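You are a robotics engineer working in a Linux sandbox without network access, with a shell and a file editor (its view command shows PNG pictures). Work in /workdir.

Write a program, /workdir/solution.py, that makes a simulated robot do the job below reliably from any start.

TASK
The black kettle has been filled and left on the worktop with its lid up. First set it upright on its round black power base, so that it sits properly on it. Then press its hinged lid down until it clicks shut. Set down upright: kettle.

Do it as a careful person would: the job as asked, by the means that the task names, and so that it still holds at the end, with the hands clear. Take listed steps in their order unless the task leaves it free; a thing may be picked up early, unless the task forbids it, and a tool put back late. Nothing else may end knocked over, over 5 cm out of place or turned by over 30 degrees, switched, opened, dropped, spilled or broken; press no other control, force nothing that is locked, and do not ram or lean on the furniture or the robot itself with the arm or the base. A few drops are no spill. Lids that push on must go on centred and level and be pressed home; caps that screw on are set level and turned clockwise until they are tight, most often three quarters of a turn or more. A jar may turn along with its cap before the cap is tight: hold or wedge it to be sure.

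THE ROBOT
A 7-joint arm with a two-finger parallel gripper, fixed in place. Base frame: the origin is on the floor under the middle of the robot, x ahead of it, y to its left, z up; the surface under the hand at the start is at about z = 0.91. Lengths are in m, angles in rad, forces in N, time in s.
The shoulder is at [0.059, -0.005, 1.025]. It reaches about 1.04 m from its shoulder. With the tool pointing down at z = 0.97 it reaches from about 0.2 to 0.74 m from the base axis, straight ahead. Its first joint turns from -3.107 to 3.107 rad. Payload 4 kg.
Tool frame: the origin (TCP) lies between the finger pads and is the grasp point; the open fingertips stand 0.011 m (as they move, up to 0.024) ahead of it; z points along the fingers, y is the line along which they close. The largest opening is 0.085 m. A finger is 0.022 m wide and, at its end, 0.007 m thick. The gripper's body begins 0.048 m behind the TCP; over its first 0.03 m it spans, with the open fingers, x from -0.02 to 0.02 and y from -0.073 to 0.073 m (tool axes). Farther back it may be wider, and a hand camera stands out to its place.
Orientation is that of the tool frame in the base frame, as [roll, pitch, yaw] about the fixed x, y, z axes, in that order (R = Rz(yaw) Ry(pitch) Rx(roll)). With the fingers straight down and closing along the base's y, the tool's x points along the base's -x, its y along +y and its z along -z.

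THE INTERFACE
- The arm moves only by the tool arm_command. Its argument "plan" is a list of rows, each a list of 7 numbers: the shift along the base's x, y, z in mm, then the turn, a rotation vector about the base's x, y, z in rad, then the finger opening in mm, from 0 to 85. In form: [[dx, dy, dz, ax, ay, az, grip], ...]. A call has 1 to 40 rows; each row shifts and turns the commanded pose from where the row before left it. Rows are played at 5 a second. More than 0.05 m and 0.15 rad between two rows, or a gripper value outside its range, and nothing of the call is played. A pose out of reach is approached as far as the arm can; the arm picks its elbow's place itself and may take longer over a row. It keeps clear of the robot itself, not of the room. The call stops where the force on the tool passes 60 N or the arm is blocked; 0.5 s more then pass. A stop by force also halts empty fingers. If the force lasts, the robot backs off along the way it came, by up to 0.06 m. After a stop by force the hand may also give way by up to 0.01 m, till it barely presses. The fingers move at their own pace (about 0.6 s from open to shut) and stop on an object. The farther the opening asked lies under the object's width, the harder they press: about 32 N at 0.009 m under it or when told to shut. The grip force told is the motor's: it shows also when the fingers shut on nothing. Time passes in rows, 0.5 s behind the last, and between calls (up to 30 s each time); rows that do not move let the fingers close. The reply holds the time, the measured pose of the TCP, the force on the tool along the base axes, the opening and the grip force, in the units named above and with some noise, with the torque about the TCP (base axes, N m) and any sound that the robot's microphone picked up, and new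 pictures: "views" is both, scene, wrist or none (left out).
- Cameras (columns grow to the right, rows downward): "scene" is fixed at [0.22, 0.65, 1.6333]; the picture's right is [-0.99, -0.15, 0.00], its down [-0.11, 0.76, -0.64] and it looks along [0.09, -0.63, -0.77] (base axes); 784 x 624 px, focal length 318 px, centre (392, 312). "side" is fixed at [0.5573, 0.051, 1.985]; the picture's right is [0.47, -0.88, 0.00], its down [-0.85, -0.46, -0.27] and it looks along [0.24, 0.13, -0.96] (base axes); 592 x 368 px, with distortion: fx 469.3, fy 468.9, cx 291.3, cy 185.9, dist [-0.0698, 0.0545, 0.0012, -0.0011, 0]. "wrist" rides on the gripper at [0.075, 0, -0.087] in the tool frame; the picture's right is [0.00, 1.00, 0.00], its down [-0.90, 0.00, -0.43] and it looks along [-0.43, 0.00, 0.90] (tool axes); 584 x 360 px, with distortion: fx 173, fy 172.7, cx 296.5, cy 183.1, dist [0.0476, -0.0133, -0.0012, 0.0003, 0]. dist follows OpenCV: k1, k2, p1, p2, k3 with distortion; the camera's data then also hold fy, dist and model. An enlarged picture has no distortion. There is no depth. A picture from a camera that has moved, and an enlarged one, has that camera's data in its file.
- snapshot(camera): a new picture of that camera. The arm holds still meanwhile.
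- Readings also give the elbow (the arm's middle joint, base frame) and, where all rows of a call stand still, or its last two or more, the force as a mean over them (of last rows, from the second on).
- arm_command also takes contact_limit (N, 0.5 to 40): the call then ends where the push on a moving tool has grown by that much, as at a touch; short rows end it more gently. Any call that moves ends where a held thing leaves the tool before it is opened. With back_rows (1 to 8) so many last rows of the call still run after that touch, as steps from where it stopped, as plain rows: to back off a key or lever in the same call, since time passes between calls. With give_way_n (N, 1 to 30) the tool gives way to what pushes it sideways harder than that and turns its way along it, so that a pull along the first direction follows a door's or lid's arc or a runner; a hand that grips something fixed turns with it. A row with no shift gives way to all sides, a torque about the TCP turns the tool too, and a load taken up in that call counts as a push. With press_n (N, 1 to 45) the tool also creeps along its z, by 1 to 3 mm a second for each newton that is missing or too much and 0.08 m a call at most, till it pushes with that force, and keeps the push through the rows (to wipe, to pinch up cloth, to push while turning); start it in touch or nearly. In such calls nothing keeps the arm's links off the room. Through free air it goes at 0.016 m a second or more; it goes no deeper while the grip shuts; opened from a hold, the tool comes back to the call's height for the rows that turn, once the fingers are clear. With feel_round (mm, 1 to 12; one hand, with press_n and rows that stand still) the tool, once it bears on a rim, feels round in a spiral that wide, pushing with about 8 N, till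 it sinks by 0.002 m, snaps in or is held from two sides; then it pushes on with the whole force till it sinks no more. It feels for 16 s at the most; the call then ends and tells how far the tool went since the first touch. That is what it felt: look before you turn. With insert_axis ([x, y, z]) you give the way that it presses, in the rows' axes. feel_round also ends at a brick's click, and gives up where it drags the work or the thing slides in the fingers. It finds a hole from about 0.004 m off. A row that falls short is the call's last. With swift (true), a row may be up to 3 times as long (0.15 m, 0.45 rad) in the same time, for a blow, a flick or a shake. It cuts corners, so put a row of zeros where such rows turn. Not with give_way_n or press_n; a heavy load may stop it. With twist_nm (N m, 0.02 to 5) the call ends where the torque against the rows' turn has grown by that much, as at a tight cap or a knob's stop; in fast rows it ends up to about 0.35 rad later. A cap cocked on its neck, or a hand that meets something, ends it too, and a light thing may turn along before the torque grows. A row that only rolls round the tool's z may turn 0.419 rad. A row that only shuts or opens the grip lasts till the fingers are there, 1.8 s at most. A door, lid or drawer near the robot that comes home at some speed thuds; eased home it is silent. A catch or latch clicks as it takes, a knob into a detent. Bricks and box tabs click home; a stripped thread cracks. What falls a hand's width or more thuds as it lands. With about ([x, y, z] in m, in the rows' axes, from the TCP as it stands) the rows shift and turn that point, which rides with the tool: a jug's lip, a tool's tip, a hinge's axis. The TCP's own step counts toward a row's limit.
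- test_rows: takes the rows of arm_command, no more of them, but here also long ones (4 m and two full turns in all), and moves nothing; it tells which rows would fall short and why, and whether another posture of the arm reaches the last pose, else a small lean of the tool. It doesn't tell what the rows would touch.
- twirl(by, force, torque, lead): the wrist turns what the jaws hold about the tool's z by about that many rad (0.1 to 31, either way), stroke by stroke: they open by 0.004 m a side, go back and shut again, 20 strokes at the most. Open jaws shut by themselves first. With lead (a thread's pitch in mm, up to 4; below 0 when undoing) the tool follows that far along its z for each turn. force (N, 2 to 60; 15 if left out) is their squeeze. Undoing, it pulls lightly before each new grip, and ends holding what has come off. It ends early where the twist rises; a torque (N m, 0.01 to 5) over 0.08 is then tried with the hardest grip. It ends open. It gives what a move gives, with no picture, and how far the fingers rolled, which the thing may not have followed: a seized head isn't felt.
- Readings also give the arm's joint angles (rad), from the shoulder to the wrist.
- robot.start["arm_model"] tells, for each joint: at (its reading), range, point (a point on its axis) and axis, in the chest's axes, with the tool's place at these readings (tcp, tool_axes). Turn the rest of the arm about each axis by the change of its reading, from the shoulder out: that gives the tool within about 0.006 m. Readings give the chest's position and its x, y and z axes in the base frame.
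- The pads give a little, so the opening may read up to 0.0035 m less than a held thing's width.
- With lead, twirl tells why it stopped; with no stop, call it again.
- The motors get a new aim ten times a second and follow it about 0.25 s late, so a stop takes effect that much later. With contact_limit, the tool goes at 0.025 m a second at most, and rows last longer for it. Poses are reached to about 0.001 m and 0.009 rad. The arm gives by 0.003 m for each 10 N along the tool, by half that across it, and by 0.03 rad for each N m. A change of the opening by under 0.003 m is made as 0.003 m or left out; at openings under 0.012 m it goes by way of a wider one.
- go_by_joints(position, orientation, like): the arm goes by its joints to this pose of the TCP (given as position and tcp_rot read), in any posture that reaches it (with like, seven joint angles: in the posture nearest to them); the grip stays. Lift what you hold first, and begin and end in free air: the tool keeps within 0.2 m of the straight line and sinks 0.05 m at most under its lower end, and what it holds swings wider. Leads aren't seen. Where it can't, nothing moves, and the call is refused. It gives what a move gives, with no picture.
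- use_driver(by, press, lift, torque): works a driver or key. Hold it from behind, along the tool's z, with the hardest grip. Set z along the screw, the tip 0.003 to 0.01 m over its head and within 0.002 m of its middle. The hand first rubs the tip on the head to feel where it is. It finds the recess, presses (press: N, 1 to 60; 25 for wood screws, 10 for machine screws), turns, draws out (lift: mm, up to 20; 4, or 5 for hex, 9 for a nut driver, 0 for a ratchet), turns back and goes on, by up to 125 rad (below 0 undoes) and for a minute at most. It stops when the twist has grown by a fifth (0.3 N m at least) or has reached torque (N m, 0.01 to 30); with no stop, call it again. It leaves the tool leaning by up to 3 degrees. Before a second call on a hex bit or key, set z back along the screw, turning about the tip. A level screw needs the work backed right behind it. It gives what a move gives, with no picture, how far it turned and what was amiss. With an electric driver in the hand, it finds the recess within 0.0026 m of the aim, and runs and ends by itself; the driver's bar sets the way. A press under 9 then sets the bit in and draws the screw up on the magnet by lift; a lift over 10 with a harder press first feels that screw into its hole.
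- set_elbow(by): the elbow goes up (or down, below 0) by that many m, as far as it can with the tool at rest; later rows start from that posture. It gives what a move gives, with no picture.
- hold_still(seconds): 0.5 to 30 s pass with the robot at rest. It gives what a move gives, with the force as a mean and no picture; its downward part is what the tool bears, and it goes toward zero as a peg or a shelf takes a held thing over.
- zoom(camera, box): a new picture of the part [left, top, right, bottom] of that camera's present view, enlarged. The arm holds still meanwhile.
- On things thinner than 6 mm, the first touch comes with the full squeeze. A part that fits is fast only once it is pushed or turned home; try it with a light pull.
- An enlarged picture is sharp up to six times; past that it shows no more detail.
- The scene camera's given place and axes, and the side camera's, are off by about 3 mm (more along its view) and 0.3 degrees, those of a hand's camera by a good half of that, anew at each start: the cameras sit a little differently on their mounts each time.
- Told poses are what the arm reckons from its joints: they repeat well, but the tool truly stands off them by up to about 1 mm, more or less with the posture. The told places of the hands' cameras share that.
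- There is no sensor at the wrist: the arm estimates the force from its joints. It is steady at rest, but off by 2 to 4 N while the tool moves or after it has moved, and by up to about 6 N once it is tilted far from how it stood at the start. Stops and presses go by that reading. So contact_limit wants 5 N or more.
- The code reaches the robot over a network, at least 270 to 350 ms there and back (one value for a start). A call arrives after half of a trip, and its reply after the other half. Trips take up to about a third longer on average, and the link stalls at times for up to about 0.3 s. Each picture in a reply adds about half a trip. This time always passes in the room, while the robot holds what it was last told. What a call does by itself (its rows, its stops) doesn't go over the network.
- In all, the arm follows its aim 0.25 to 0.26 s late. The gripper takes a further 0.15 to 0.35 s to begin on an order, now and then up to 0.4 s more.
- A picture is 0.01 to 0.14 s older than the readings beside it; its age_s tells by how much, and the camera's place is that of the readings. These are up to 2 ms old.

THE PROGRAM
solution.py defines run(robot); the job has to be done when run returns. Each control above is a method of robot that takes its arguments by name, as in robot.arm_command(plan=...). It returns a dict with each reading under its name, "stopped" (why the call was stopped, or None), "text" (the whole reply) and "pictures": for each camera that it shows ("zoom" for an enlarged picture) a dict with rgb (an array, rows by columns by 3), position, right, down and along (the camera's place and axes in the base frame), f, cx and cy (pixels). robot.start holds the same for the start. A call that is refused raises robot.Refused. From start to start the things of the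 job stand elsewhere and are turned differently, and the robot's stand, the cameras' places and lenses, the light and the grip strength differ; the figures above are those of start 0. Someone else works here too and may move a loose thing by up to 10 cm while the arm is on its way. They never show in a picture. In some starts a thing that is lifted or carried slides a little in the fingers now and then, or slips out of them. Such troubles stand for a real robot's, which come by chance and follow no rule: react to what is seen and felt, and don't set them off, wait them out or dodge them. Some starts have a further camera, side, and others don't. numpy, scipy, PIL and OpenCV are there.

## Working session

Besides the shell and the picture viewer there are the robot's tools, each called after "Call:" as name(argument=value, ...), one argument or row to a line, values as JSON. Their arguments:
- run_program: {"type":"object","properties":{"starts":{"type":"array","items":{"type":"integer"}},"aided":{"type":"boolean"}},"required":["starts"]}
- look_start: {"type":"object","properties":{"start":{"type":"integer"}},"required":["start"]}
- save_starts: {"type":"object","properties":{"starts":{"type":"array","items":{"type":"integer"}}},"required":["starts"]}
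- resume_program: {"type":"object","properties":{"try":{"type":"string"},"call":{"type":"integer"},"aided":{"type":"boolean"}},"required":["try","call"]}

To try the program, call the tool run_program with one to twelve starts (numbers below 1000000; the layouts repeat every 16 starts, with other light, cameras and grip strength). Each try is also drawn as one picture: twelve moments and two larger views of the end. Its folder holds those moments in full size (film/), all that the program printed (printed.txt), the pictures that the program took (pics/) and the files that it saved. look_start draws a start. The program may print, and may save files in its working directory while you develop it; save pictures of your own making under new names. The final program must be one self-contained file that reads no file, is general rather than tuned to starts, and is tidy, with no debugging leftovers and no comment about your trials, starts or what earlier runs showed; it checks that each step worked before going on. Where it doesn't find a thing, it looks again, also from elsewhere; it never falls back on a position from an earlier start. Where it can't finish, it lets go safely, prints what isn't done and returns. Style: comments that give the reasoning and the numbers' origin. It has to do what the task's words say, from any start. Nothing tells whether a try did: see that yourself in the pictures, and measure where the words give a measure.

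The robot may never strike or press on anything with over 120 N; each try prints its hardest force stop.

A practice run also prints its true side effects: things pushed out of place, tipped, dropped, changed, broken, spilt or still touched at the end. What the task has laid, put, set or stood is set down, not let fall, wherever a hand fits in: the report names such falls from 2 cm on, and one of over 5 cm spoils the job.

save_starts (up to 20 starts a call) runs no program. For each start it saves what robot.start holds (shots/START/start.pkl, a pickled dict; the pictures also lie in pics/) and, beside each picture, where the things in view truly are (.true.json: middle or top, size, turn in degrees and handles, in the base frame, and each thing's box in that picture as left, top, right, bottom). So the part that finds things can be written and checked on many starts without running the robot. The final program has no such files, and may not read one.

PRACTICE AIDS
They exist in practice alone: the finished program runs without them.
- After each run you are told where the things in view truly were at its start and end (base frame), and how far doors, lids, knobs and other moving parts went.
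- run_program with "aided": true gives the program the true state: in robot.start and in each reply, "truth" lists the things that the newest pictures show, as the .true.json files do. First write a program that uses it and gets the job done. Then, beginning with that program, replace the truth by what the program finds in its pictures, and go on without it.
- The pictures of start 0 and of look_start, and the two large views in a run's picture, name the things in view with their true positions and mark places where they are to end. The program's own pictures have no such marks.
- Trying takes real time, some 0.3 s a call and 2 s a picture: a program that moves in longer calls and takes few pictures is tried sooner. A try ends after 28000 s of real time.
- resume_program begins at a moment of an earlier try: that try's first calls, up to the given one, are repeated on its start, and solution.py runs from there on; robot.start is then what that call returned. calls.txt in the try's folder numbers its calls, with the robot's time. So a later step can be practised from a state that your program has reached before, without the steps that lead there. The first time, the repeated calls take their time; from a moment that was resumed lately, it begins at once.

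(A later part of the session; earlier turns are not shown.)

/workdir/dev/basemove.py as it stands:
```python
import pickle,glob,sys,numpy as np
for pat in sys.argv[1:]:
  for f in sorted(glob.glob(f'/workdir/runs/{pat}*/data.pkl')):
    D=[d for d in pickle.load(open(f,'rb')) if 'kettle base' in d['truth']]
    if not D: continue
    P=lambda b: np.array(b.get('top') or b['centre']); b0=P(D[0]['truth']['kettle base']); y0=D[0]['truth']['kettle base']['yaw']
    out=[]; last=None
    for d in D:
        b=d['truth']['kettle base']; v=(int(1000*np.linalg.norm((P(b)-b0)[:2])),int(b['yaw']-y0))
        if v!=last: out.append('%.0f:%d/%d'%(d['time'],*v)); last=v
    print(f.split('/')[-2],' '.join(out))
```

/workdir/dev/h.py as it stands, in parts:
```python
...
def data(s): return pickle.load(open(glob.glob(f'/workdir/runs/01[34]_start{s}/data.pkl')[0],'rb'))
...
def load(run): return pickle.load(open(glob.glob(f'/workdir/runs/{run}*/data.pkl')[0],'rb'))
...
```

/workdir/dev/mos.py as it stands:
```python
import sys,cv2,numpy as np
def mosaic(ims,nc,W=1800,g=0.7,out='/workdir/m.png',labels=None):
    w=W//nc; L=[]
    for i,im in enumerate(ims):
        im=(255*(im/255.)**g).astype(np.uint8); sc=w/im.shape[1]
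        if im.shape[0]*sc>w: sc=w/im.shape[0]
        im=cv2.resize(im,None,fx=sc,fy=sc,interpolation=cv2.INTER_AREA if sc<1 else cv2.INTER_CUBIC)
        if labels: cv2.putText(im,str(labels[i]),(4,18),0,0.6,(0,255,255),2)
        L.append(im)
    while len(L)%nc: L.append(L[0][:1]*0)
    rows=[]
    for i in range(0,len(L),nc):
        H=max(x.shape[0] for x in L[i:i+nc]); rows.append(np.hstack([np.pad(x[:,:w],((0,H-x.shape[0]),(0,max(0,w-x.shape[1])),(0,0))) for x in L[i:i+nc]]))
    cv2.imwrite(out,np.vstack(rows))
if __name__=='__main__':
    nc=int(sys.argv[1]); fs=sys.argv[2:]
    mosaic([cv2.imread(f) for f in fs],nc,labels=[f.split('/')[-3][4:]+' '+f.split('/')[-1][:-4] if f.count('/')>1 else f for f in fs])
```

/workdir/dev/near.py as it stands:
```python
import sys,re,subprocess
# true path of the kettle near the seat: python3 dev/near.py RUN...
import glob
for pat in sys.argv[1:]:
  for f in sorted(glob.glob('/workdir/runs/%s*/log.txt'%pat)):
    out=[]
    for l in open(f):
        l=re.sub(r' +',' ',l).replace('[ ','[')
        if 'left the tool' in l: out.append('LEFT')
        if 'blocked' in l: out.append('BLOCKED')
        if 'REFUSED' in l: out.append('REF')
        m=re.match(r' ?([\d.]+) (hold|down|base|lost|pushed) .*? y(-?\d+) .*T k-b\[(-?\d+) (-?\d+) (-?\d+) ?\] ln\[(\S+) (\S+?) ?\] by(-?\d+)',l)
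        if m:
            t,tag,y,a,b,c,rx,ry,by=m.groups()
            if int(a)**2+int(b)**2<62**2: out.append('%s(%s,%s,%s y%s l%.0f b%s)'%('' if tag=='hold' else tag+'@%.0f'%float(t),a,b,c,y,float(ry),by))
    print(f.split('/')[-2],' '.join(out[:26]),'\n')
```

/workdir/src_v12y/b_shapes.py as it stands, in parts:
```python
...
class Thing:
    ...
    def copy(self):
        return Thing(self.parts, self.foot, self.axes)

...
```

Call:
run_program(
  starts=[333,317,221,125,318,306],
  aided=true,
)

```text
start 333: the program ran to its end; ended at 780 s after 416 calls; force stops 0; side effects: none; picture: runs/077_start333/film.png
truly, at the start (base frame, m): kettle middle [0.68, 0.1, 1.008], turned 157.0 degrees; kettle base top [0.887, -0.221, 0.927], turned 52.0 degrees; kettle lid middle [0.659, 0.108, 1.166], turned to 81.9 degrees (shut 0.0, open 82.0); hob power key middle [0.367, -0.063, 0.916], slid to -0.0 (shut 0.0, open 0.002); hob minus key middle [0.339, -0.091, 0.916], slid to -0.0 (shut 0.0, open 0.002); hob plus key middle [0.31, -0.12, 0.916], slid to -0.0 (shut 0.0, open 0.002); hob one zone key middle [0.268, -0.162, 0.916], slid to -0.0 (shut 0.0, open 0.002); pan lid middle [0.438, -0.269, 1.021], turned -135.0 degrees; hob two zone key middle [0.24, -0.19, 0.916], slid to -0.0 (shut 0.0, open 0.002); hob three zone key middle [0.211, -0.218, 0.916], slid to -0.0 (shut 0.0, open 0.002); saucepan middle [0.422, -0.322, 0.967], turned -107.0 degrees; hob four zone key middle [0.183, -0.247, 0.916], slid to -0.0 (shut 0.0, open 0.002); kettle switch middle [0.695, 0.198, 0.932], turned to -0.0 degrees (shut 0.0, open 14.0); pan lid middle [0.643, -0.325, 1.031], turned -135.0 degrees
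truly, at the end (base frame, m): kettle middle [0.891, -0.212, 1.024], turned 107.0 degrees; kettle lid middle [0.899, -0.239, 1.125], turned to -0.0 degrees (shut 0.0, open 82.0); pan lid middle [0.643, -0.325, 1.031], turned -135.0 degrees; pan lid middle [0.438, -0.269, 1.021], turned -135.0 degrees
truly, parts that move: kettle lid turns from 0 (shut) to 82 (open) degrees: 81.9 at the start, -0 to 82 on the way, -0 at the end; hob power key slides from 0 (shut) to 2 (open) mm: -0 at the start, -0 to -0 on the way, -0 at the end; hob minus key slides from 0 (shut) to 2 (open) mm: -0 at the start, -0 to -0 on the way, -0 at the end; hob plus key slides from 0 (shut) to 2 (open) mm: -0 at the start, -0 to -0 on the way, -0 at the end; hob one zone key slides from 0 (shut) to 2 (open) mm: -0 at the start, -0 to -0 on the way, -0 at the end; hob two zone key slides from 0 (shut) to 2 (open) mm: -0 at the start, -0 to -0 on the way, -0 at the end; hob three zone key slides from 0 (shut) to 2 (open) mm: -0 at the start, -0 to -0 on the way, -0 at the end; hob four zone key slides from 0 (shut) to 2 (open) mm: -0 at the start, -0 to -0 on the way, -0 at the end
Done: the kettle sits on its base, and its lid has clicked shut.

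start 317: the program ran to its end; ended at 261 s after 141 calls; force stops 0; side effects: none; picture: runs/077_start317/film.png
truly, at the start (base frame, m): kettle middle [0.68, 0.1, 1.008], turned 157.0 degrees; kettle base top [0.887, -0.221, 0.927], turned 52.0 degrees; kettle lid middle [0.659, 0.108, 1.166], turned to 81.9 degrees (shut 0.0, open 82.0); hob power key middle [0.367, -0.063, 0.916], slid to -0.0 (shut 0.0, open 0.002); hob minus key middle [0.339, -0.091, 0.916], slid to -0.0 (shut 0.0, open 0.002); hob plus key middle [0.31, -0.12, 0.916], slid to -0.0 (shut 0.0, open 0.002); hob one zone key middle [0.268, -0.162, 0.916], slid to -0.0 (shut 0.0, open 0.002); pan lid middle [0.438, -0.269, 1.021], turned -135.0 degrees; hob two zone key middle [0.24, -0.19, 0.916], slid to -0.0 (shut 0.0, open 0.002); hob three zone key middle [0.211, -0.218, 0.916], slid to -0.0 (shut 0.0, open 0.002); saucepan middle [0.422, -0.322, 0.967], turned -107.0 degrees; hob four zone key middle [0.183, -0.247, 0.916], slid to -0.0 (shut 0.0, open 0.002); kettle switch middle [0.695, 0.198, 0.932], turned to -0.0 degrees (shut 0.0, open 14.0); pan lid middle [0.643, -0.325, 1.031], turned -135.0 degrees
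truly, at the end (base frame, m): kettle middle [0.877, -0.207, 1.024], turned 116.0 degrees; kettle base top [0.889, -0.241, 0.927], turned 68.0 degrees; kettle lid middle [0.888, -0.232, 1.125], turned to -0.0 degrees (shut 0.0, open 82.0); pan lid middle [0.643, -0.325, 1.031], turned -135.0 degrees; pan lid middle [0.438, -0.269, 1.021], turned -135.0 degrees
truly, parts that move: kettle lid turns from 0 (shut) to 82 (open) degrees: 81.9 at the start, -0 to 81.9 on the way, -0 at the end; hob power key slides from 0 (shut) to 2 (open) mm: -0 at the start, -0 to -0 on the way, -0 at the end; hob minus key slides from 0 (shut) to 2 (open) mm: -0 at the start, -0 to -0 on the way, -0 at the end; hob plus key slides from 0 (shut) to 2 (open) mm: -0 at the start, -0 to -0 on the way, -0 at the end; hob one zone key slides from 0 (shut) to 2 (open) mm: -0 at the start, -0 to -0 on the way, -0 at the end; hob two zone key slides from 0 (shut) to 2 (open) mm: -0 at the start, -0 to -0 on the way, -0 at the end; hob three zone key slides from 0 (shut) to 2 (open) mm: -0 at the start, -0 to -0 on the way, -0 at the end; hob four zone key slides from 0 (shut) to 2 (open) mm: -0 at the start, -0 to -0 on the way, -0 at the end
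Done: the kettle sits on its base, and its lid has clicked shut.

start 221: the program ran to its end; ended at 628 s after 316 calls; force stops 0; side effects: kettle base was pushed out of place; kettle base cord was pushed out of place; picture: runs/077_start221/film.png
truly, at the start (base frame, m): kettle middle [0.68, 0.1, 1.008], turned 157.0 degrees; kettle base top [0.887, -0.221, 0.927], turned 52.0 degrees; kettle lid middle [0.659, 0.108, 1.166], turned to 81.9 degrees (shut 0.0, open 82.0); hob power key middle [0.367, -0.063, 0.916], slid to -0.0 (shut 0.0, open 0.002); hob minus key middle [0.339, -0.091, 0.916], slid to -0.0 (shut 0.0, open 0.002); pan lid middle [0.438, -0.269, 1.021], turned -135.0 degrees; hob plus key middle [0.31, -0.12, 0.916], slid to -0.0 (shut 0.0, open 0.002); kettle switch middle [0.695, 0.198, 0.932], turned to -0.0 degrees (shut 0.0, open 14.0); saucepan middle [0.422, -0.322, 0.967], turned -107.0 degrees; pan lid middle [0.643, -0.325, 1.031], turned -135.0 degrees; stew pan middle [0.643, -0.325, 0.964], turned -135.0 degrees; kettle cord middle [0.868, -0.204, 1.018]
truly, at the end (base frame, m): kettle middle [0.887, -0.215, 1.024], turned 101.0 degrees; kettle base top [0.892, -0.248, 0.927], turned 88.0 degrees; kettle lid middle [0.892, -0.242, 1.125], turned to -0.0 degrees (shut 0.0, open 82.0); pan lid middle [0.643, -0.325, 1.031], turned -135.0 degrees; pan lid middle [0.438, -0.269, 1.021], turned -135.0 degrees
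truly, parts that move: kettle lid turns from 0 (shut) to 82 (open) degrees: 81.9 at the start, -0 to 82 on the way, -0 at the end; hob power key slides from 0 (shut) to 2 (open) mm: -0 at the start, -0 to -0 on the way, -0 at the end; hob minus key slides from 0 (shut) to 2 (open) mm: -0 at the start, -0 to -0 on the way, -0 at the end; hob plus key slides from 0 (shut) to 2 (open) mm: -0 at the start, -0 to -0 on the way, -0 at the end; kettle switch turns from 0 (shut) to 14 (open) degrees: -0 at the start, -0 to -0 on the way, 0 at the end; kettle socket switch turns from 0 (shut) to 16 (open) degrees: 16 at the start, 16 to 16 on the way, 16 at the end; toaster browning dial turns from 0 (shut) to 250 (open) degrees: 100 at the start, 100 to 100 on the way, 100 at the end; dryer water tank slides from 0 (shut) to 260 (open) mm: 0 at the start, 0 to 0 on the way, 0 at the end
Done: the kettle sits on its base, and its lid has clicked shut.

start 125: the program ran to its end; ended at 715 s after 350 calls; force stops 0; side effects: none; picture: runs/077_start125/film.png
truly, at the start (base frame, m): kettle middle [0.68, 0.1, 1.008], turned 157.0 degrees; kettle base top [0.887, -0.221, 0.927], turned 52.0 degrees; kettle lid middle [0.659, 0.108, 1.166], turned to 81.9 degrees (shut 0.0, open 82.0); hob power key middle [0.367, -0.063, 0.916], slid to -0.0 (shut 0.0, open 0.002); hob minus key middle [0.339, -0.091, 0.916], slid to -0.0 (shut 0.0, open 0.002); hob plus key middle [0.31, -0.12, 0.916], slid to -0.0 (shut 0.0, open 0.002); hob one zone key middle [0.268, -0.162, 0.916], slid to -0.0 (shut 0.0, open 0.002); pan lid middle [0.438, -0.269, 1.021], turned -135.0 degrees; hob two zone key middle [0.24, -0.19, 0.916], slid to -0.0 (shut 0.0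, open 0.002); hob three zone key middle [0.211, -0.218, 0.916], slid to -0.0 (shut 0.0, open 0.002); saucepan middle [0.422, -0.322, 0.967], turned -107.0 degrees; dryer dial middle [0.371, -0.043, 0.762], turned to 0.0 degrees (shut 0.0, open 300.0); hob four zone key middle [0.183, -0.247, 0.916], slid to -0.0 (shut 0.0, open 0.002); kettle switch middle [0.695, 0.198, 0.932], turned to -0.0 degrees (shut 0.0, open 14.0); pan lid middle [0.643, -0.325, 1.031], turned -135.0 degrees
truly, at the end (base frame, m): kettle middle [0.889, -0.21, 1.024], turned 105.0 degrees; kettle base top [0.896, -0.245, 0.927], turned 76.0 degrees; kettle lid middle [0.896, -0.237, 1.125], turned to -0.0 degrees (shut 0.0, open 82.0); pan lid middle [0.643, -0.325, 1.031], turned -135.0 degrees; pan lid middle [0.438, -0.269, 1.021], turned -135.0 degrees
truly, parts that move: kettle lid turns from 0 (shut) to 82 (open) degrees: 81.9 at the start, -0 to 82 on the way, -0 at the end; hob power key slides from 0 (shut) to 2 (open) mm: -0 at the start, -0 to -0 on the way, -0 at the end; hob minus key slides from 0 (shut) to 2 (open) mm: -0 at the start, -0 to -0 on the way, -0 at the end; hob plus key slides from 0 (shut) to 2 (open) mm: -0 at the start, -0 to -0 on the way, -0 at the end; hob one zone key slides from 0 (shut) to 2 (open) mm: -0 at the start, -0 to -0 on the way, -0 at the end; hob two zone key slides from 0 (shut) to 2 (open) mm: -0 at the start, -0 to -0 on the way, -0 at the end; hob three zone key slides from 0 (shut) to 2 (open) mm: -0 at the start, -0 to -0 on the way, -0 at the end; dryer dial turns from 0 (shut) to 300 (open) degrees: 0 at the start, 0 to 0 on the way, 0 at the end
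Done: the kettle sits on its base, and its lid has clicked shut.

start 318: the program ran to its end; ended at 225 s after 115 calls; force stops 0; side effects: none; picture: runs/077_start318/film.png
truly, at the start (base frame, m): kettle middle [0.71, 0.178, 1.008], turned 108.0 degrees; kettle base top [0.823, -0.149, 0.927], turned 58.0 degrees; kettle lid middle [0.703, 0.199, 1.166], turned to 81.9 degrees (shut 0.0, open 82.0); hob power key middle [0.332, -0.098, 0.916], slid to -0.0 (shut 0.0, open 0.002); hob minus key middle [0.303, -0.127, 0.916], slid to -0.0 (shut 0.0, open 0.002); dryer water tank middle [0.636, 0.06, 0.762], slid to 0.0 (shut 0.0, open 0.26); pan lid middle [0.403, -0.304, 1.021], turned -135.0 degrees; kettle switch middle [0.794, 0.231, 0.932], turned to -0.0 degrees (shut 0.0, open 14.0); dryer dial middle [0.336, -0.079, 0.762], turned to 0.0 degrees (shut 0.0, open 300.0); hob one zone key middle [0.233, -0.197, 0.916], slid to -0.0 (shut 0.0, open 0.002); kettle cord middle [0.827, -0.192, 1.03]; saucepan middle [0.387, -0.357, 0.967], turned -107.0 degrees; toaster browning dial middle [0.892, 0.048, 0.948], turned to 100.0 degrees (shut 0.0, open 250.0); kettle base middle [0.823, -0.149, 0.921], turned 58.0 degrees; pan lid middle [0.608, -0.361, 1.031], turned -135.0 degrees
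truly, at the end (base frame, m): kettle middle [0.815, -0.117, 1.024], turned 110.0 degrees; kettle base top [0.823, -0.151, 0.927], turned 60.0 degrees; kettle lid middle [0.824, -0.144, 1.125], turned to -0.0 degrees (shut 0.0, open 82.0)
truly, parts that move: kettle lid turns from 0 (shut) to 82 (open) degrees: 81.9 at the start, -0 to 81.9 on the way, -0 at the end; hob power key slides from 0 (shut) to 2 (open) mm: -0 at the start, -0 to -0 on the way, -0 at the end; hob minus key slides from 0 (shut) to 2 (open) mm: -0 at the start, -0 to -0 on the way, -0 at the end; dryer water tank slides from 0 (shut) to 260 (open) mm: 0 at the start, 0 to 0 on the way, 0 at the end; kettle switch turns from 0 (shut) to 14 (open) degrees: -0 at the start, -0 to 0.1 on the way, 0 at the end; dryer dial turns from 0 (shut) to 300 (open) degrees: 0 at the start, 0 to 0 on the way, 0 at the end; hob one zone key slides from 0 (shut) to 2 (open) mm: -0 at the start, -0 to -0 on the way, -0 at the end; toaster browning dial turns from 0 (shut) to 250 (open) degrees: 100 at the start, 100 to 100 on the way, 100 at the end
Done: the kettle sits on its base, and its lid has clicked shut.

start 306: the program ran to its end; ended at 221 s after 124 calls; force stops 0; side effects: none; picture: runs/077_start306/film.png
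truly, at the start (base frame, m): kettle middle [0.625, 0.229, 1.008], turned 119.0 degrees; kettle base top [0.805, -0.117, 0.927], turned 55.0 degrees; kettle lid middle [0.614, 0.248, 1.166], turned to 81.9 degrees (shut 0.0, open 82.0); hob power key middle [0.332, -0.028, 0.916], slid to -0.0 (shut 0.0, open 0.002); hob minus key middle [0.303, -0.056, 0.916], slid to -0.0 (shut 0.0, open 0.002); hob plus key middle [0.275, -0.084, 0.916], slid to -0.0 (shut 0.0, open 0.002); kettle switch middle [0.697, 0.297, 0.932], turned to -0.0 degrees (shut 0.0, open 14.0); pan lid middle [0.403, -0.233, 1.021], turned -135.0 degrees; dryer water tank middle [0.636, 0.131, 0.762], slid to 0.0 (shut 0.0, open 0.26); saucepan middle [0.387, -0.287, 0.967], turned -107.0 degrees; dryer dial middle [0.336, -0.008, 0.762], turned to 0.0 degrees (shut 0.0, open 300.0); kettle cord middle [0.819, -0.138, 1.03]; pan lid middle [0.608, -0.29, 1.031], turned -135.0 degrees; kettle base middle [0.805, -0.117, 0.921], turned 55.0 degrees; stew pan middle [0.608, -0.29, 0.964], turned -135.0 degrees; toaster browning dial middle [0.892, 0.119, 0.948], turned to 100.0 degrees (shut 0.0, open 250.0)
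truly, at the end (base frame, m): kettle middle [0.798, -0.114, 1.024], turned 108.0 degrees; kettle base top [0.804, -0.143, 0.927], turned 74.0 degrees; kettle lid middle [0.807, -0.141, 1.125], turned to -0.0 degrees (shut 0.0, open 82.0); pan lid middle [0.403, -0.233, 1.021], turned -135.0 degrees; pan lid middle [0.608, -0.29, 1.031], turned -135.0 degrees
truly, parts that move: kettle lid turns from 0 (shut) to 82 (open) degrees: 81.9 at the start, -0 to 81.9 on the way, -0 at the end; hob power key slides from 0 (shut) to 2 (open) mm: -0 at the start, -0 to -0 on the way, -0 at the end; hob minus key slides from 0 (shut) to 2 (open) mm: -0 at the start, -0 to -0 on the way, -0 at the end; hob plus key slides from 0 (shut) to 2 (open) mm: -0 at the start, -0 to -0 on the way, -0 at the end; kettle switch turns from 0 (shut) to 14 (open) degrees: -0 at the start, -0 to -0 on the way, 0 at the end; dryer water tank slides from 0 (shut) to 260 (open) mm: 0 at the start, 0 to 0 on the way, 0 at the end; dryer dial turns from 0 (shut) to 300 (open) degrees: 0 at the start, 0 to 0 on the way, 0 at the end; toaster browning dial turns from 0 (shut) to 250 (open) degrees: 100 at the start, 100 to 100 on the way, 100 at the end
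Done: the kettle sits on its base, and its lid has clicked shut.
```

```bash
cd /workdir; cp final_v4.py solution.py; python3 dev/basemove.py 077; python3 dev/near.py 077
```

```text
077_start125 13:0/0 146:1/1 146:2/1 153:3/2 175:10/8 229:24/17 236:26/20 260:26/22 321:25/21 379:26/22 571:24/22 640:25/24
077_start221 13:0/0 171:16/14 175:17/14 198:17/15 253:27/23 257:27/24 260:28/35 287:27/35 339:28/36 348:26/36 462:27/36
077_start306 13:0/0 121:1/1 126:12/9 130:22/16 133:26/19
077_start317 13:0/0 163:3/2 166:12/10 169:20/15 192:20/16
077_start318 13:0/0 129:2/2
077_start333 12:0/0 164:3/3 167:13/10 189:13/11 246:13/17 253:13/18 253:21/18 275:22/19 332:22/21 340:22/22 422:25/22 527:25/21 678:25/22 711:25/23
077_start125 (-5,61,24 y126 l0 b52) (12,45,33 y125 l1 b52) (23,32,34 y127 l0 b52) (23,25,32 y122 l1 b52) (21,18,33 y117 l2 b52) (22,14,31 y114 l2 b52) (21,16,27 y114 l-2 b53) (11,15,25 y125 l-1 b54) down@157(10,21,23 y125 l-0 b60) base@184(12,27,21 y125 l4 b60) (9,27,23 y123 l4 b60) (20,17,21 y131 l4 b69) (15,14,20 y140 l3 b69) (12,13,21 y147 l2 b72) down@243(18,5,22 y147 l0 b74) base@269(19,7,21 y149 l2 b74) base@330(26,13,21 y118 l4 b73) (23,11,22 y116 l4 b73) (24,12,22 y115 l1 b73) (21,11,21 y121 l4 b74) down@384(20,6,20 y121 l3 b74) base@411(19,7,20 y125 l3 b74) (15,8,27 y125 l2 b74) (-14,51,42 y123 l1 b74) (-6,55,29 y124 l-1 b74) (6,43,30 y124 l-1 b74) 

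077_start221 (-5,54,28 y126 l-1 b52) (5,40,27 y124 l-1 b52) (19,28,30 y125 l-0 b52) (21,23,32 y121 l1 b52) (23,20,31 y115 l2 b52) (20,14,30 y113 l2 b52) (19,10,25 y113 l-2 b52) (14,11,31 y111 l-0 b52) (-6,21,28 y113 l-6 b66) (-3,21,30 y112 l-8 b66) down@178(-4,19,29 y112 l-7 b66) LEFT base@208(-11,27,20 y113 l-0 b67) (-11,28,20 y113 l0 b67) (1,14,22 y114 l0 b75) (8,3,24 y115 l1 b76) (9,0,25 y117 l2 b87) (6,0,25 y118 l1 b87) down@270(8,-7,22 y118 l1 b87) base@296(4,1,16 y118 l0 b87) (0,6,31 y120 l-0 b88) (-19,59,23 y125 l-1 b88) (-18,54,39 y124 l-0 b88) (-3,54,29 y124 l-0 b88) (8,42,28 y123 l0 b88) (22,29,28 y125 l0 b88) 

077_start306 (10,55,28 y132 l0 b55) (15,43,26 y133 l0 b55) (20,30,26 y132 l0 b55) (20,26,26 y128 l1 b55) (22,20,26 y123 l2 b55) (20,13,27 y118 l2 b56) (11,9,28 y109 l1 b64) (0,3,28 y110 l0 b71) (1,-2,27 y109 l-0 b74) down@138(5,-3,18 y109 l0 b74) base@160(4,-1,16 y109 l-0 b74) pushed@185(4,-1,16 y109 l-0 b74) base@218(4,-1,16 y108 l-0 b74) 

077_start317 (-2,57,28 y127 l-1 b52) (8,44,29 y125 l-2 b52) (21,30,28 y124 l-0 b52) (23,26,26 y119 l2 b52) (22,17,27 y113 l3 b52) (26,10,27 y109 l4 b52) (11,6,26 y112 l0 b54) (13,12,25 y113 l2 b62) (8,10,24 y117 l-1 b67) down@173(3,5,21 y117 l-2 b68) base@201(2,6,16 y115 l0 b68) pushed@228(2,6,16 y115 l0 b68) base@259(2,6,16 y114 l0 b68) 

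077_start318 (-9,60,29 y131 l-0 b58) (1,47,29 y130 l-0 b58) (4,32,26 y128 l-2 b58) (3,19,31 y118 l0 b58) (8,12,31 y115 l1 b58) (9,2,30 y107 l2 b58) (3,5,31 y110 l1 b60) down@134(4,3,18 y109 l1 b60) base@164(3,5,16 y111 l0 b60) pushed@191(3,5,16 y110 l0 b60) base@222(3,5,16 y110 l0 b60) 

077_start333 (-2,56,29 y126 l-1 b52) (11,42,29 y125 l-1 b52) (21,31,28 y125 l0 b52) (23,26,28 y120 l1 b52) (23,22,26 y115 l3 b52) (27,15,25 y111 l3 b52) (25,6,26 y101 l3 b52) (24,9,22 y109 l1 b52) (11,8,26 y113 l-1 b55) (13,14,27 y113 l-1 b62) down@170(17,15,23 y113 l0 b62) base@198(17,21,20 y113 l3 b63) REF (19,18,21 y113 l4 b63) (18,20,26 y113 l1 b63) (25,5,21 y117 l3 b69) (35,-2,25 y115 l1 b69) BLOCKED (36,12,22 y114 l4 b70) down@258(32,14,22 y114 l4 b71) base@284(29,12,22 y113 l4 b71) REF (29,11,23 y111 l5 b71) (25,7,23 y112 l5 b71) (23,6,21 y113 l4 b73) (24,7,22 y122 l3 b73) 
```

```bash
cd /workdir; python3 - <<'E'
import pickle,glob,sys,numpy as np,re
sys.path.insert(0,'dev')
from mos import *
ims=[];lab=[]
for r in ('077_start317','077_start221'):
    D=pickle.load(open(f'runs/{r}/data.pkl','rb'))
    sel=[]
    for d in D:
        t=d['truth']
        if d['cam']=='scene' and d.get('tag')=='hold' and 'kettle' in t and d['time']<180:
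            k=t['kettle']; y=np.radians(k['yaw']); foot=np.array(k['centre'][:2])-0.0295*np.array([np.cos(y),np.sin(y)])
            if np.linalg.norm(foot-[0.887,-0.221])<0.045: sel.append(d)
    sel=[sel[i] for i in np.linspace(0,len(sel)-1,4).round().astype(int)]
    for d in sel:
        im=d['pic']['rgb'][...,::-1]; H,W=im.shape[:2]
        ims.append(im[int(.1*H):int(.95*H),int(.38*W):int(.95*W)].copy()); lab.append('%s %.0f y%.0f'%(r[9:],d['time'],d['truth']['kettle']['yaw']))
mosaic(ims,4,W=1900,g=0.5,labels=lab)
E
```

```text
(no output)
```

View /workdir/m.png

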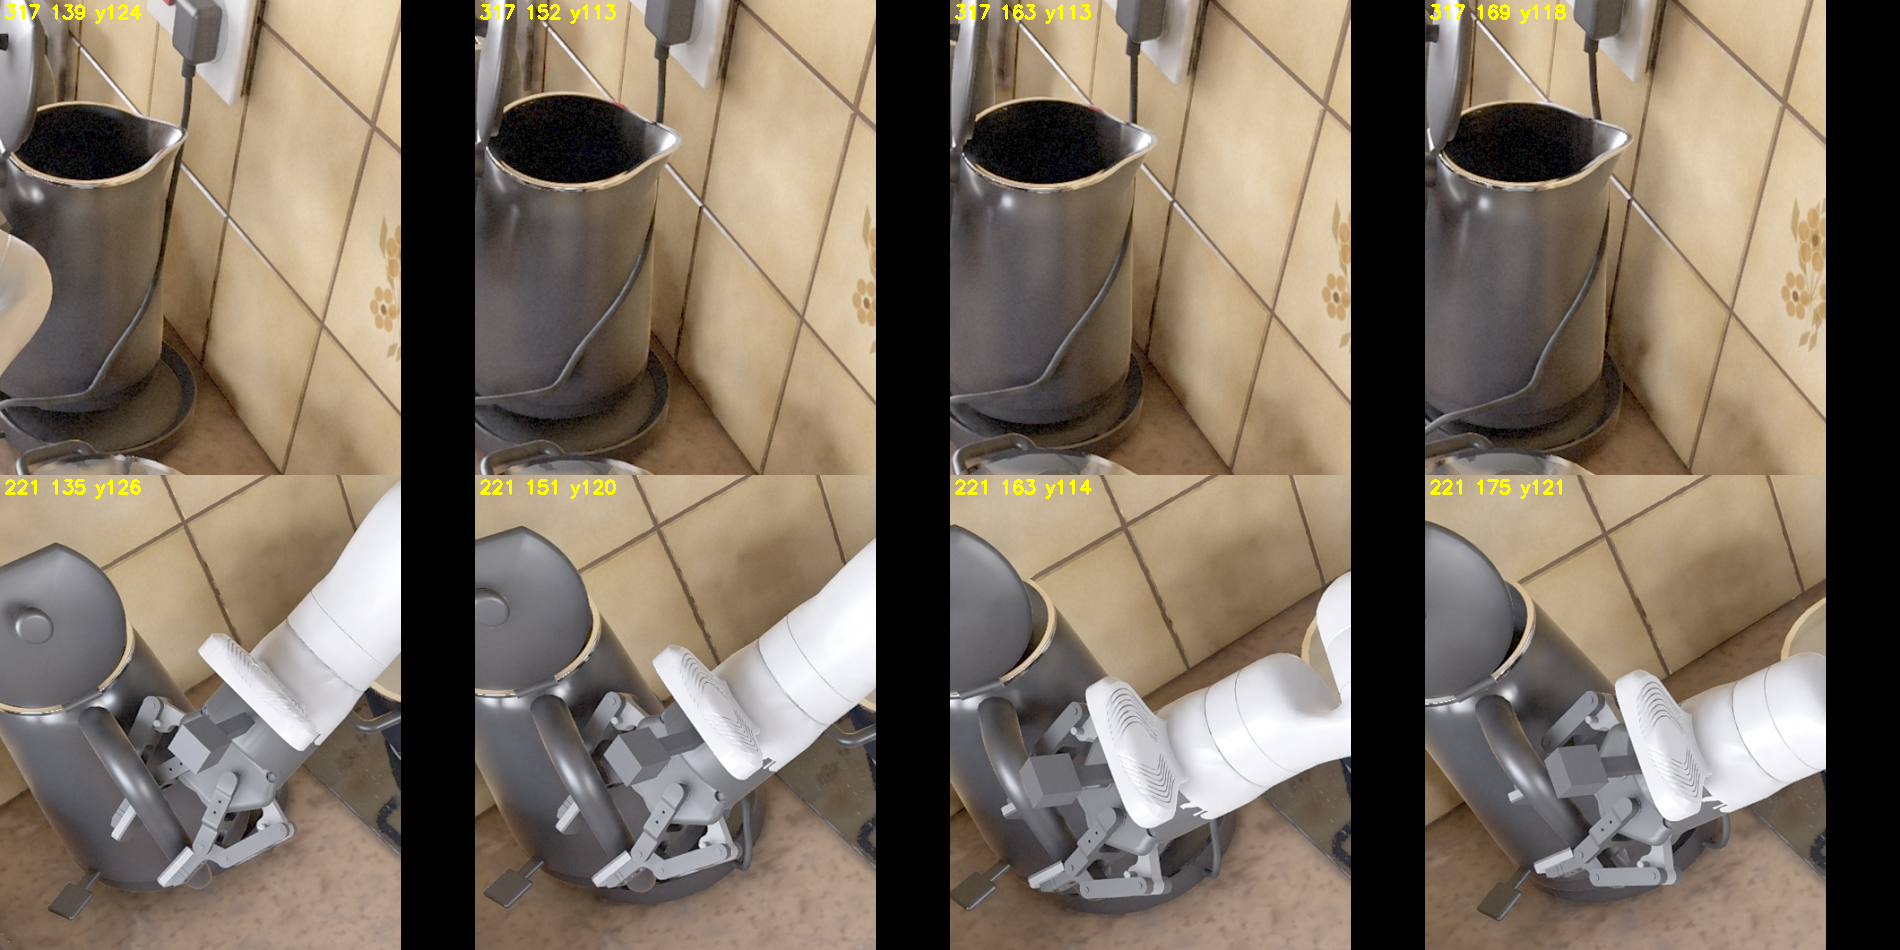

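```bash
cd /workdir; cat dev/hook.py | head -60; python3 dev/basemove.py 058_start306 061_start306 065 059_start318; ls dev
```

```text
# ---- development only ----
import pickle as _pk
np.set_printoptions(precision=1, suppress=True, linewidth=200)
_T = {}
_LOG = []
def _p(*a): _LOG.append(' '.join(str(x) for x in a))
_call, _view = Arm.call, Arm.view
_SAVED = []
def _fk(m, q, chest):
    R = np.eye(3); t = np.zeros(3); P = []
    for i in range(7):
        p = np.array(m['point'][i]) + chest; P.append(R @ p + t)
        r = turn(unit(np.array(m['axis'][i])) * (q[i] - m['at'][i])); t = t + R @ (p - r @ p); R = R @ r
    return R @ (np.array(m['tcp']) + chest) + t, R @ np.array(m['tool_axes']).T, P
def _c(self, control, **kw):
    q0 = np.array(self.reading['joint angles']); p0 = self.tcp; e0 = self.reading['elbow'][2]
    try: r = _call(self, control, **kw)
    except self.robot.Refused as e:
        _p('   REFUSED', control, e, np.round(kw.get('position', 0), 2).tolist(), np.round(kw.get('like', 0), 2).tolist()); raise
    if control == 'set_elbow': _p('   elbow', round(kw['by'], 3), q0, np.array(r['joint angles']), 'dz', round(r['elbow'][2] - e0, 3), 'tcp', (self.tcp - p0) * 1000, r['time'])
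    if control == 'go_by_joints':
        q1 = np.array(r['joint angles']); pts = []
        for s in np.linspace(0, 1, 15):
            p, R, P = _fk(self.robot.start['arm_model'], q0 + s * (q1 - q0), np.array(self.robot.start['chest position']))
            pts += [np.vstack(hand_parts(0.085)) @ R.T + p]
        pts = np.vstack(pts); far = apart(pts, 0) > 0.42
        _p('   swing', q0, q1, 'far top %.2f low %.2f' % (pts[far, 2].max(), pts[:, 2].min()))
    for t in r.get('truth') or []: _T.setdefault(t['name'], {}).update(t)
    if r.get('stopped'): _p('   STOP', r['stopped'][:90])
    for l in r['text'].splitlines():
        if l.startswith('heard'): _p('   ', l, r.get('time'))
    if control in ('zoom', 'snapshot'):
        _SAVED.append(dict(cam=kw['camera'], pic=r['pictures'].get('zoom') or r['pictures'][kw['camera']], p=self.tcp, R=self.axes, gap=self.reading['finger_gap'], elbow=self.reading['elbow'], time=self.reading['time'], truth=_pk.loads(_pk.dumps(_T))))
    return r
Arm.call = _c
def _true_kettle():
    k = _T['kettle']; l = _T['kettle lid']; c = np.array(k['centre'])
    R = Rotation.align_vectors([np.array(k['handles'][0]) - c, np.array(l['pivot']) - c, np.array(l['axis']) * 0.1], [[0.094, 0, 0.015], [0.030, 0, 0.101], [0, 0.1, 0]])[0].as_matrix()
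    return c - R @ [0.0315, 0, 0.098], R
def _lean(R):
    y = bearing(R[:, 0]); return np.degrees([R[:, 2] @ level(y), R[:, 2] @ level(y + np.pi / 2)])
def _log(self, tag, *a, seen=None, nudged=None):
    arm = self.arm; k, b = self.kettle, self.base; r = arm.reading
    if tag == '~base':
        b.support, b.seen = a; return
    if seen: k.support = seen.support
    s = '%5.1f %-9s %s' % (r['time'], tag, ' '.join(str(np.round(np.array(x) * 1.0, 2).tolist()) for x in a))
    if not a:
        s += 'K %s y%.0f ln%s s%.2f B s%.2f k-b%s' % ((k.foot * 1000).round().astype(int), np.degrees(k.yaw), _lean(k.axes), k.support, b.support, ((k.foot - b.foot) * 1000).round().astype(int))
        if 'kettle' in _T and 'kettle base' in _T:
            c, R = _true_kettle(); B = np.r_[(_T['kettle base'].get('top') or _T['kettle base']['centre'])[:2], TOP]
            s += ' | eK%s ey%.1f eB%s T k-b%s ln%s by%.0f lid%.0f' % (((k.foot - c) * 1000).round().astype(int), np.degrees(wrap(k.yaw - bearing(R[:, 0]))), ((b.foot - B)[:2] * 1000).round().astype(int), ((c - B) * 1000).round().astype(int), _lean(R), _T['kettle base']['yaw'], _T['kettle lid']['now'])
        s += ' n%d' % getattr(b, 'seen', 0) * (tag == 'hold') + ' | F%s g%.1f/%.0f' % (np.round(r['force']).astype(int), r['finger_gap'] * 1000, r['grip_force'])
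        if tag in ('ready', 'hold', 'swivelled', 'pushed'): s += ' q%s' % np.array(r['joint angles'])
    if _SAVED: _SAVED[-1].setdefault('tag', tag); _SAVED[-1].setdefault('skew', arm.scene_skew)
    _p(s)
Job.log = _log
_run = run
061_start306 13:0/0 119:3/2 123:5/4 126:13/10 133:14/11
065_start306 13:0/0 119:1/1 124:3/3 127:9/7 130:9/8 156:13/10
065_start308 13:0/0
065_start310 13:0/0
065_start311 13:0/0
065_start318 13:0/0
065_start320 13:0/0 126:1/0 185:2/0
b1.py
b2.py
b3.py
basemove.py
brief.py
build.sh
clr.py
cm.py
cm2.py
cm3.py
cm4.py
cordtop.py
e1.py
e2.py
e3.py
e4.py
e5.py
e6.py
e7.py
e8.py
elb.py
final.sh
grips.py
h.py
hook.py
kin.py
lg.py
lib.py
lid.py
mos.py
ms.py
near.py
off.py
p1.py
q1.py
r1.py
regress.py
replan.py
rimfit.py
rimfit2.py
room.py
rp.py
s1.py
s2.py
s3.py
s4.py
s5.py
s6.py
s7.py
sag.py
shape0.py
shifted.py
show.sh
sim.py
sub.py
sweep.sh
t1.py
t10.py
t11.py
t12.py
t2.py
t3.py
t4.py
t5.py
t6.py
t7.py
t8.py
t9.py
tri.py
tri2.py
u1.py
u2.py
u3.py
u4.py
u5.py
u6.py
v13.py
vg.py
w1.py
w2.py
w3.py
w4.py
w5.py
x1.py
x2.py
x3.py
x4.py
x_cord.py
x_cord2.py
x_moved.py
x_nolid.py
x_peek.py
x_pinch.py
x_press.py
x_trouble.py
x_twist.py
x_wrist.py
y1.py
y2.py
y3.py
y4.py
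```

```bash
cd /workdir; ls; wc -l src/*.py; diff -r src src_v12y; cat dev/final.sh dev/build.sh
```

```text
dev
final_v1.py
final_v2.py
final_v3.py
final_v4.py
m.png
m1.png
m_scene.png
m_side.png
pics
runs
shots
solution.py
src
src_left
src_old
src_v10
src_v11
src_v12y
src_v2
src_v3
src_v4
src_v5
src_v6
src_v7
src_v8
src_v9
start0
tab.py
   80 src/a_geom.py
   83 src/b_shapes.py
  175 src/c_view.py
  132 src/d_find.py
  197 src/e_arm.py
  561 src/f_job.py
 1228 total
diff -r src/f_job.py src_v12y/f_job.py
319,321c319
<         # The handle is on the left, so that the hand points outward. Before the twist, the spout has to point 40
<         # degrees to the right already, or it would catch the cord where that hangs from its plug.
<         for yaw in outward + deg(np.arange(80, 116 if twist else 151, 5)):
---
>         for yaw in outward + deg(np.arange(80, 151, 5)):  # the handle on the left, so the hand points outward
438,439c436
<         # A cord pushes back, so that the kettle goes only about two thirds of each step, and it can drag the base.
<         hop, near, gain = (1, 0.005, 1.35) if self.sweeping else (2, 0.003, 1.0)
---
>         hop, near = (1, 0.006) if self.sweeping else (2, 0.003)  # a cord pushes back, and can drag the base
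442c439
<         for _ in range(3):
---
>         for _ in range(2):
444,445c441
<             goal = upright(kettle.foot + gain * (base.foot - kettle.foot), kettle.yaw, SWEEP)
<             if not (centred or self.carry(goal, 2)):
---
>             if not (centred or self.carry(upright(base.foot, kettle.yaw, SWEEP), 2)):
cd /workdir; cat src/[a-f]_*.py | grep -v '^ *self\.log(' > solution.py; python3 -c "import solution"; awk 'length>120{print "long: "FNR}' solution.py; python3 -m pyflakes solution.py 2>&1 | head; wc -l solution.py
cd /workdir; cat src/[a-f]_*.py dev/hook.py $1 > solution.py; python3 -c "import solution"
```

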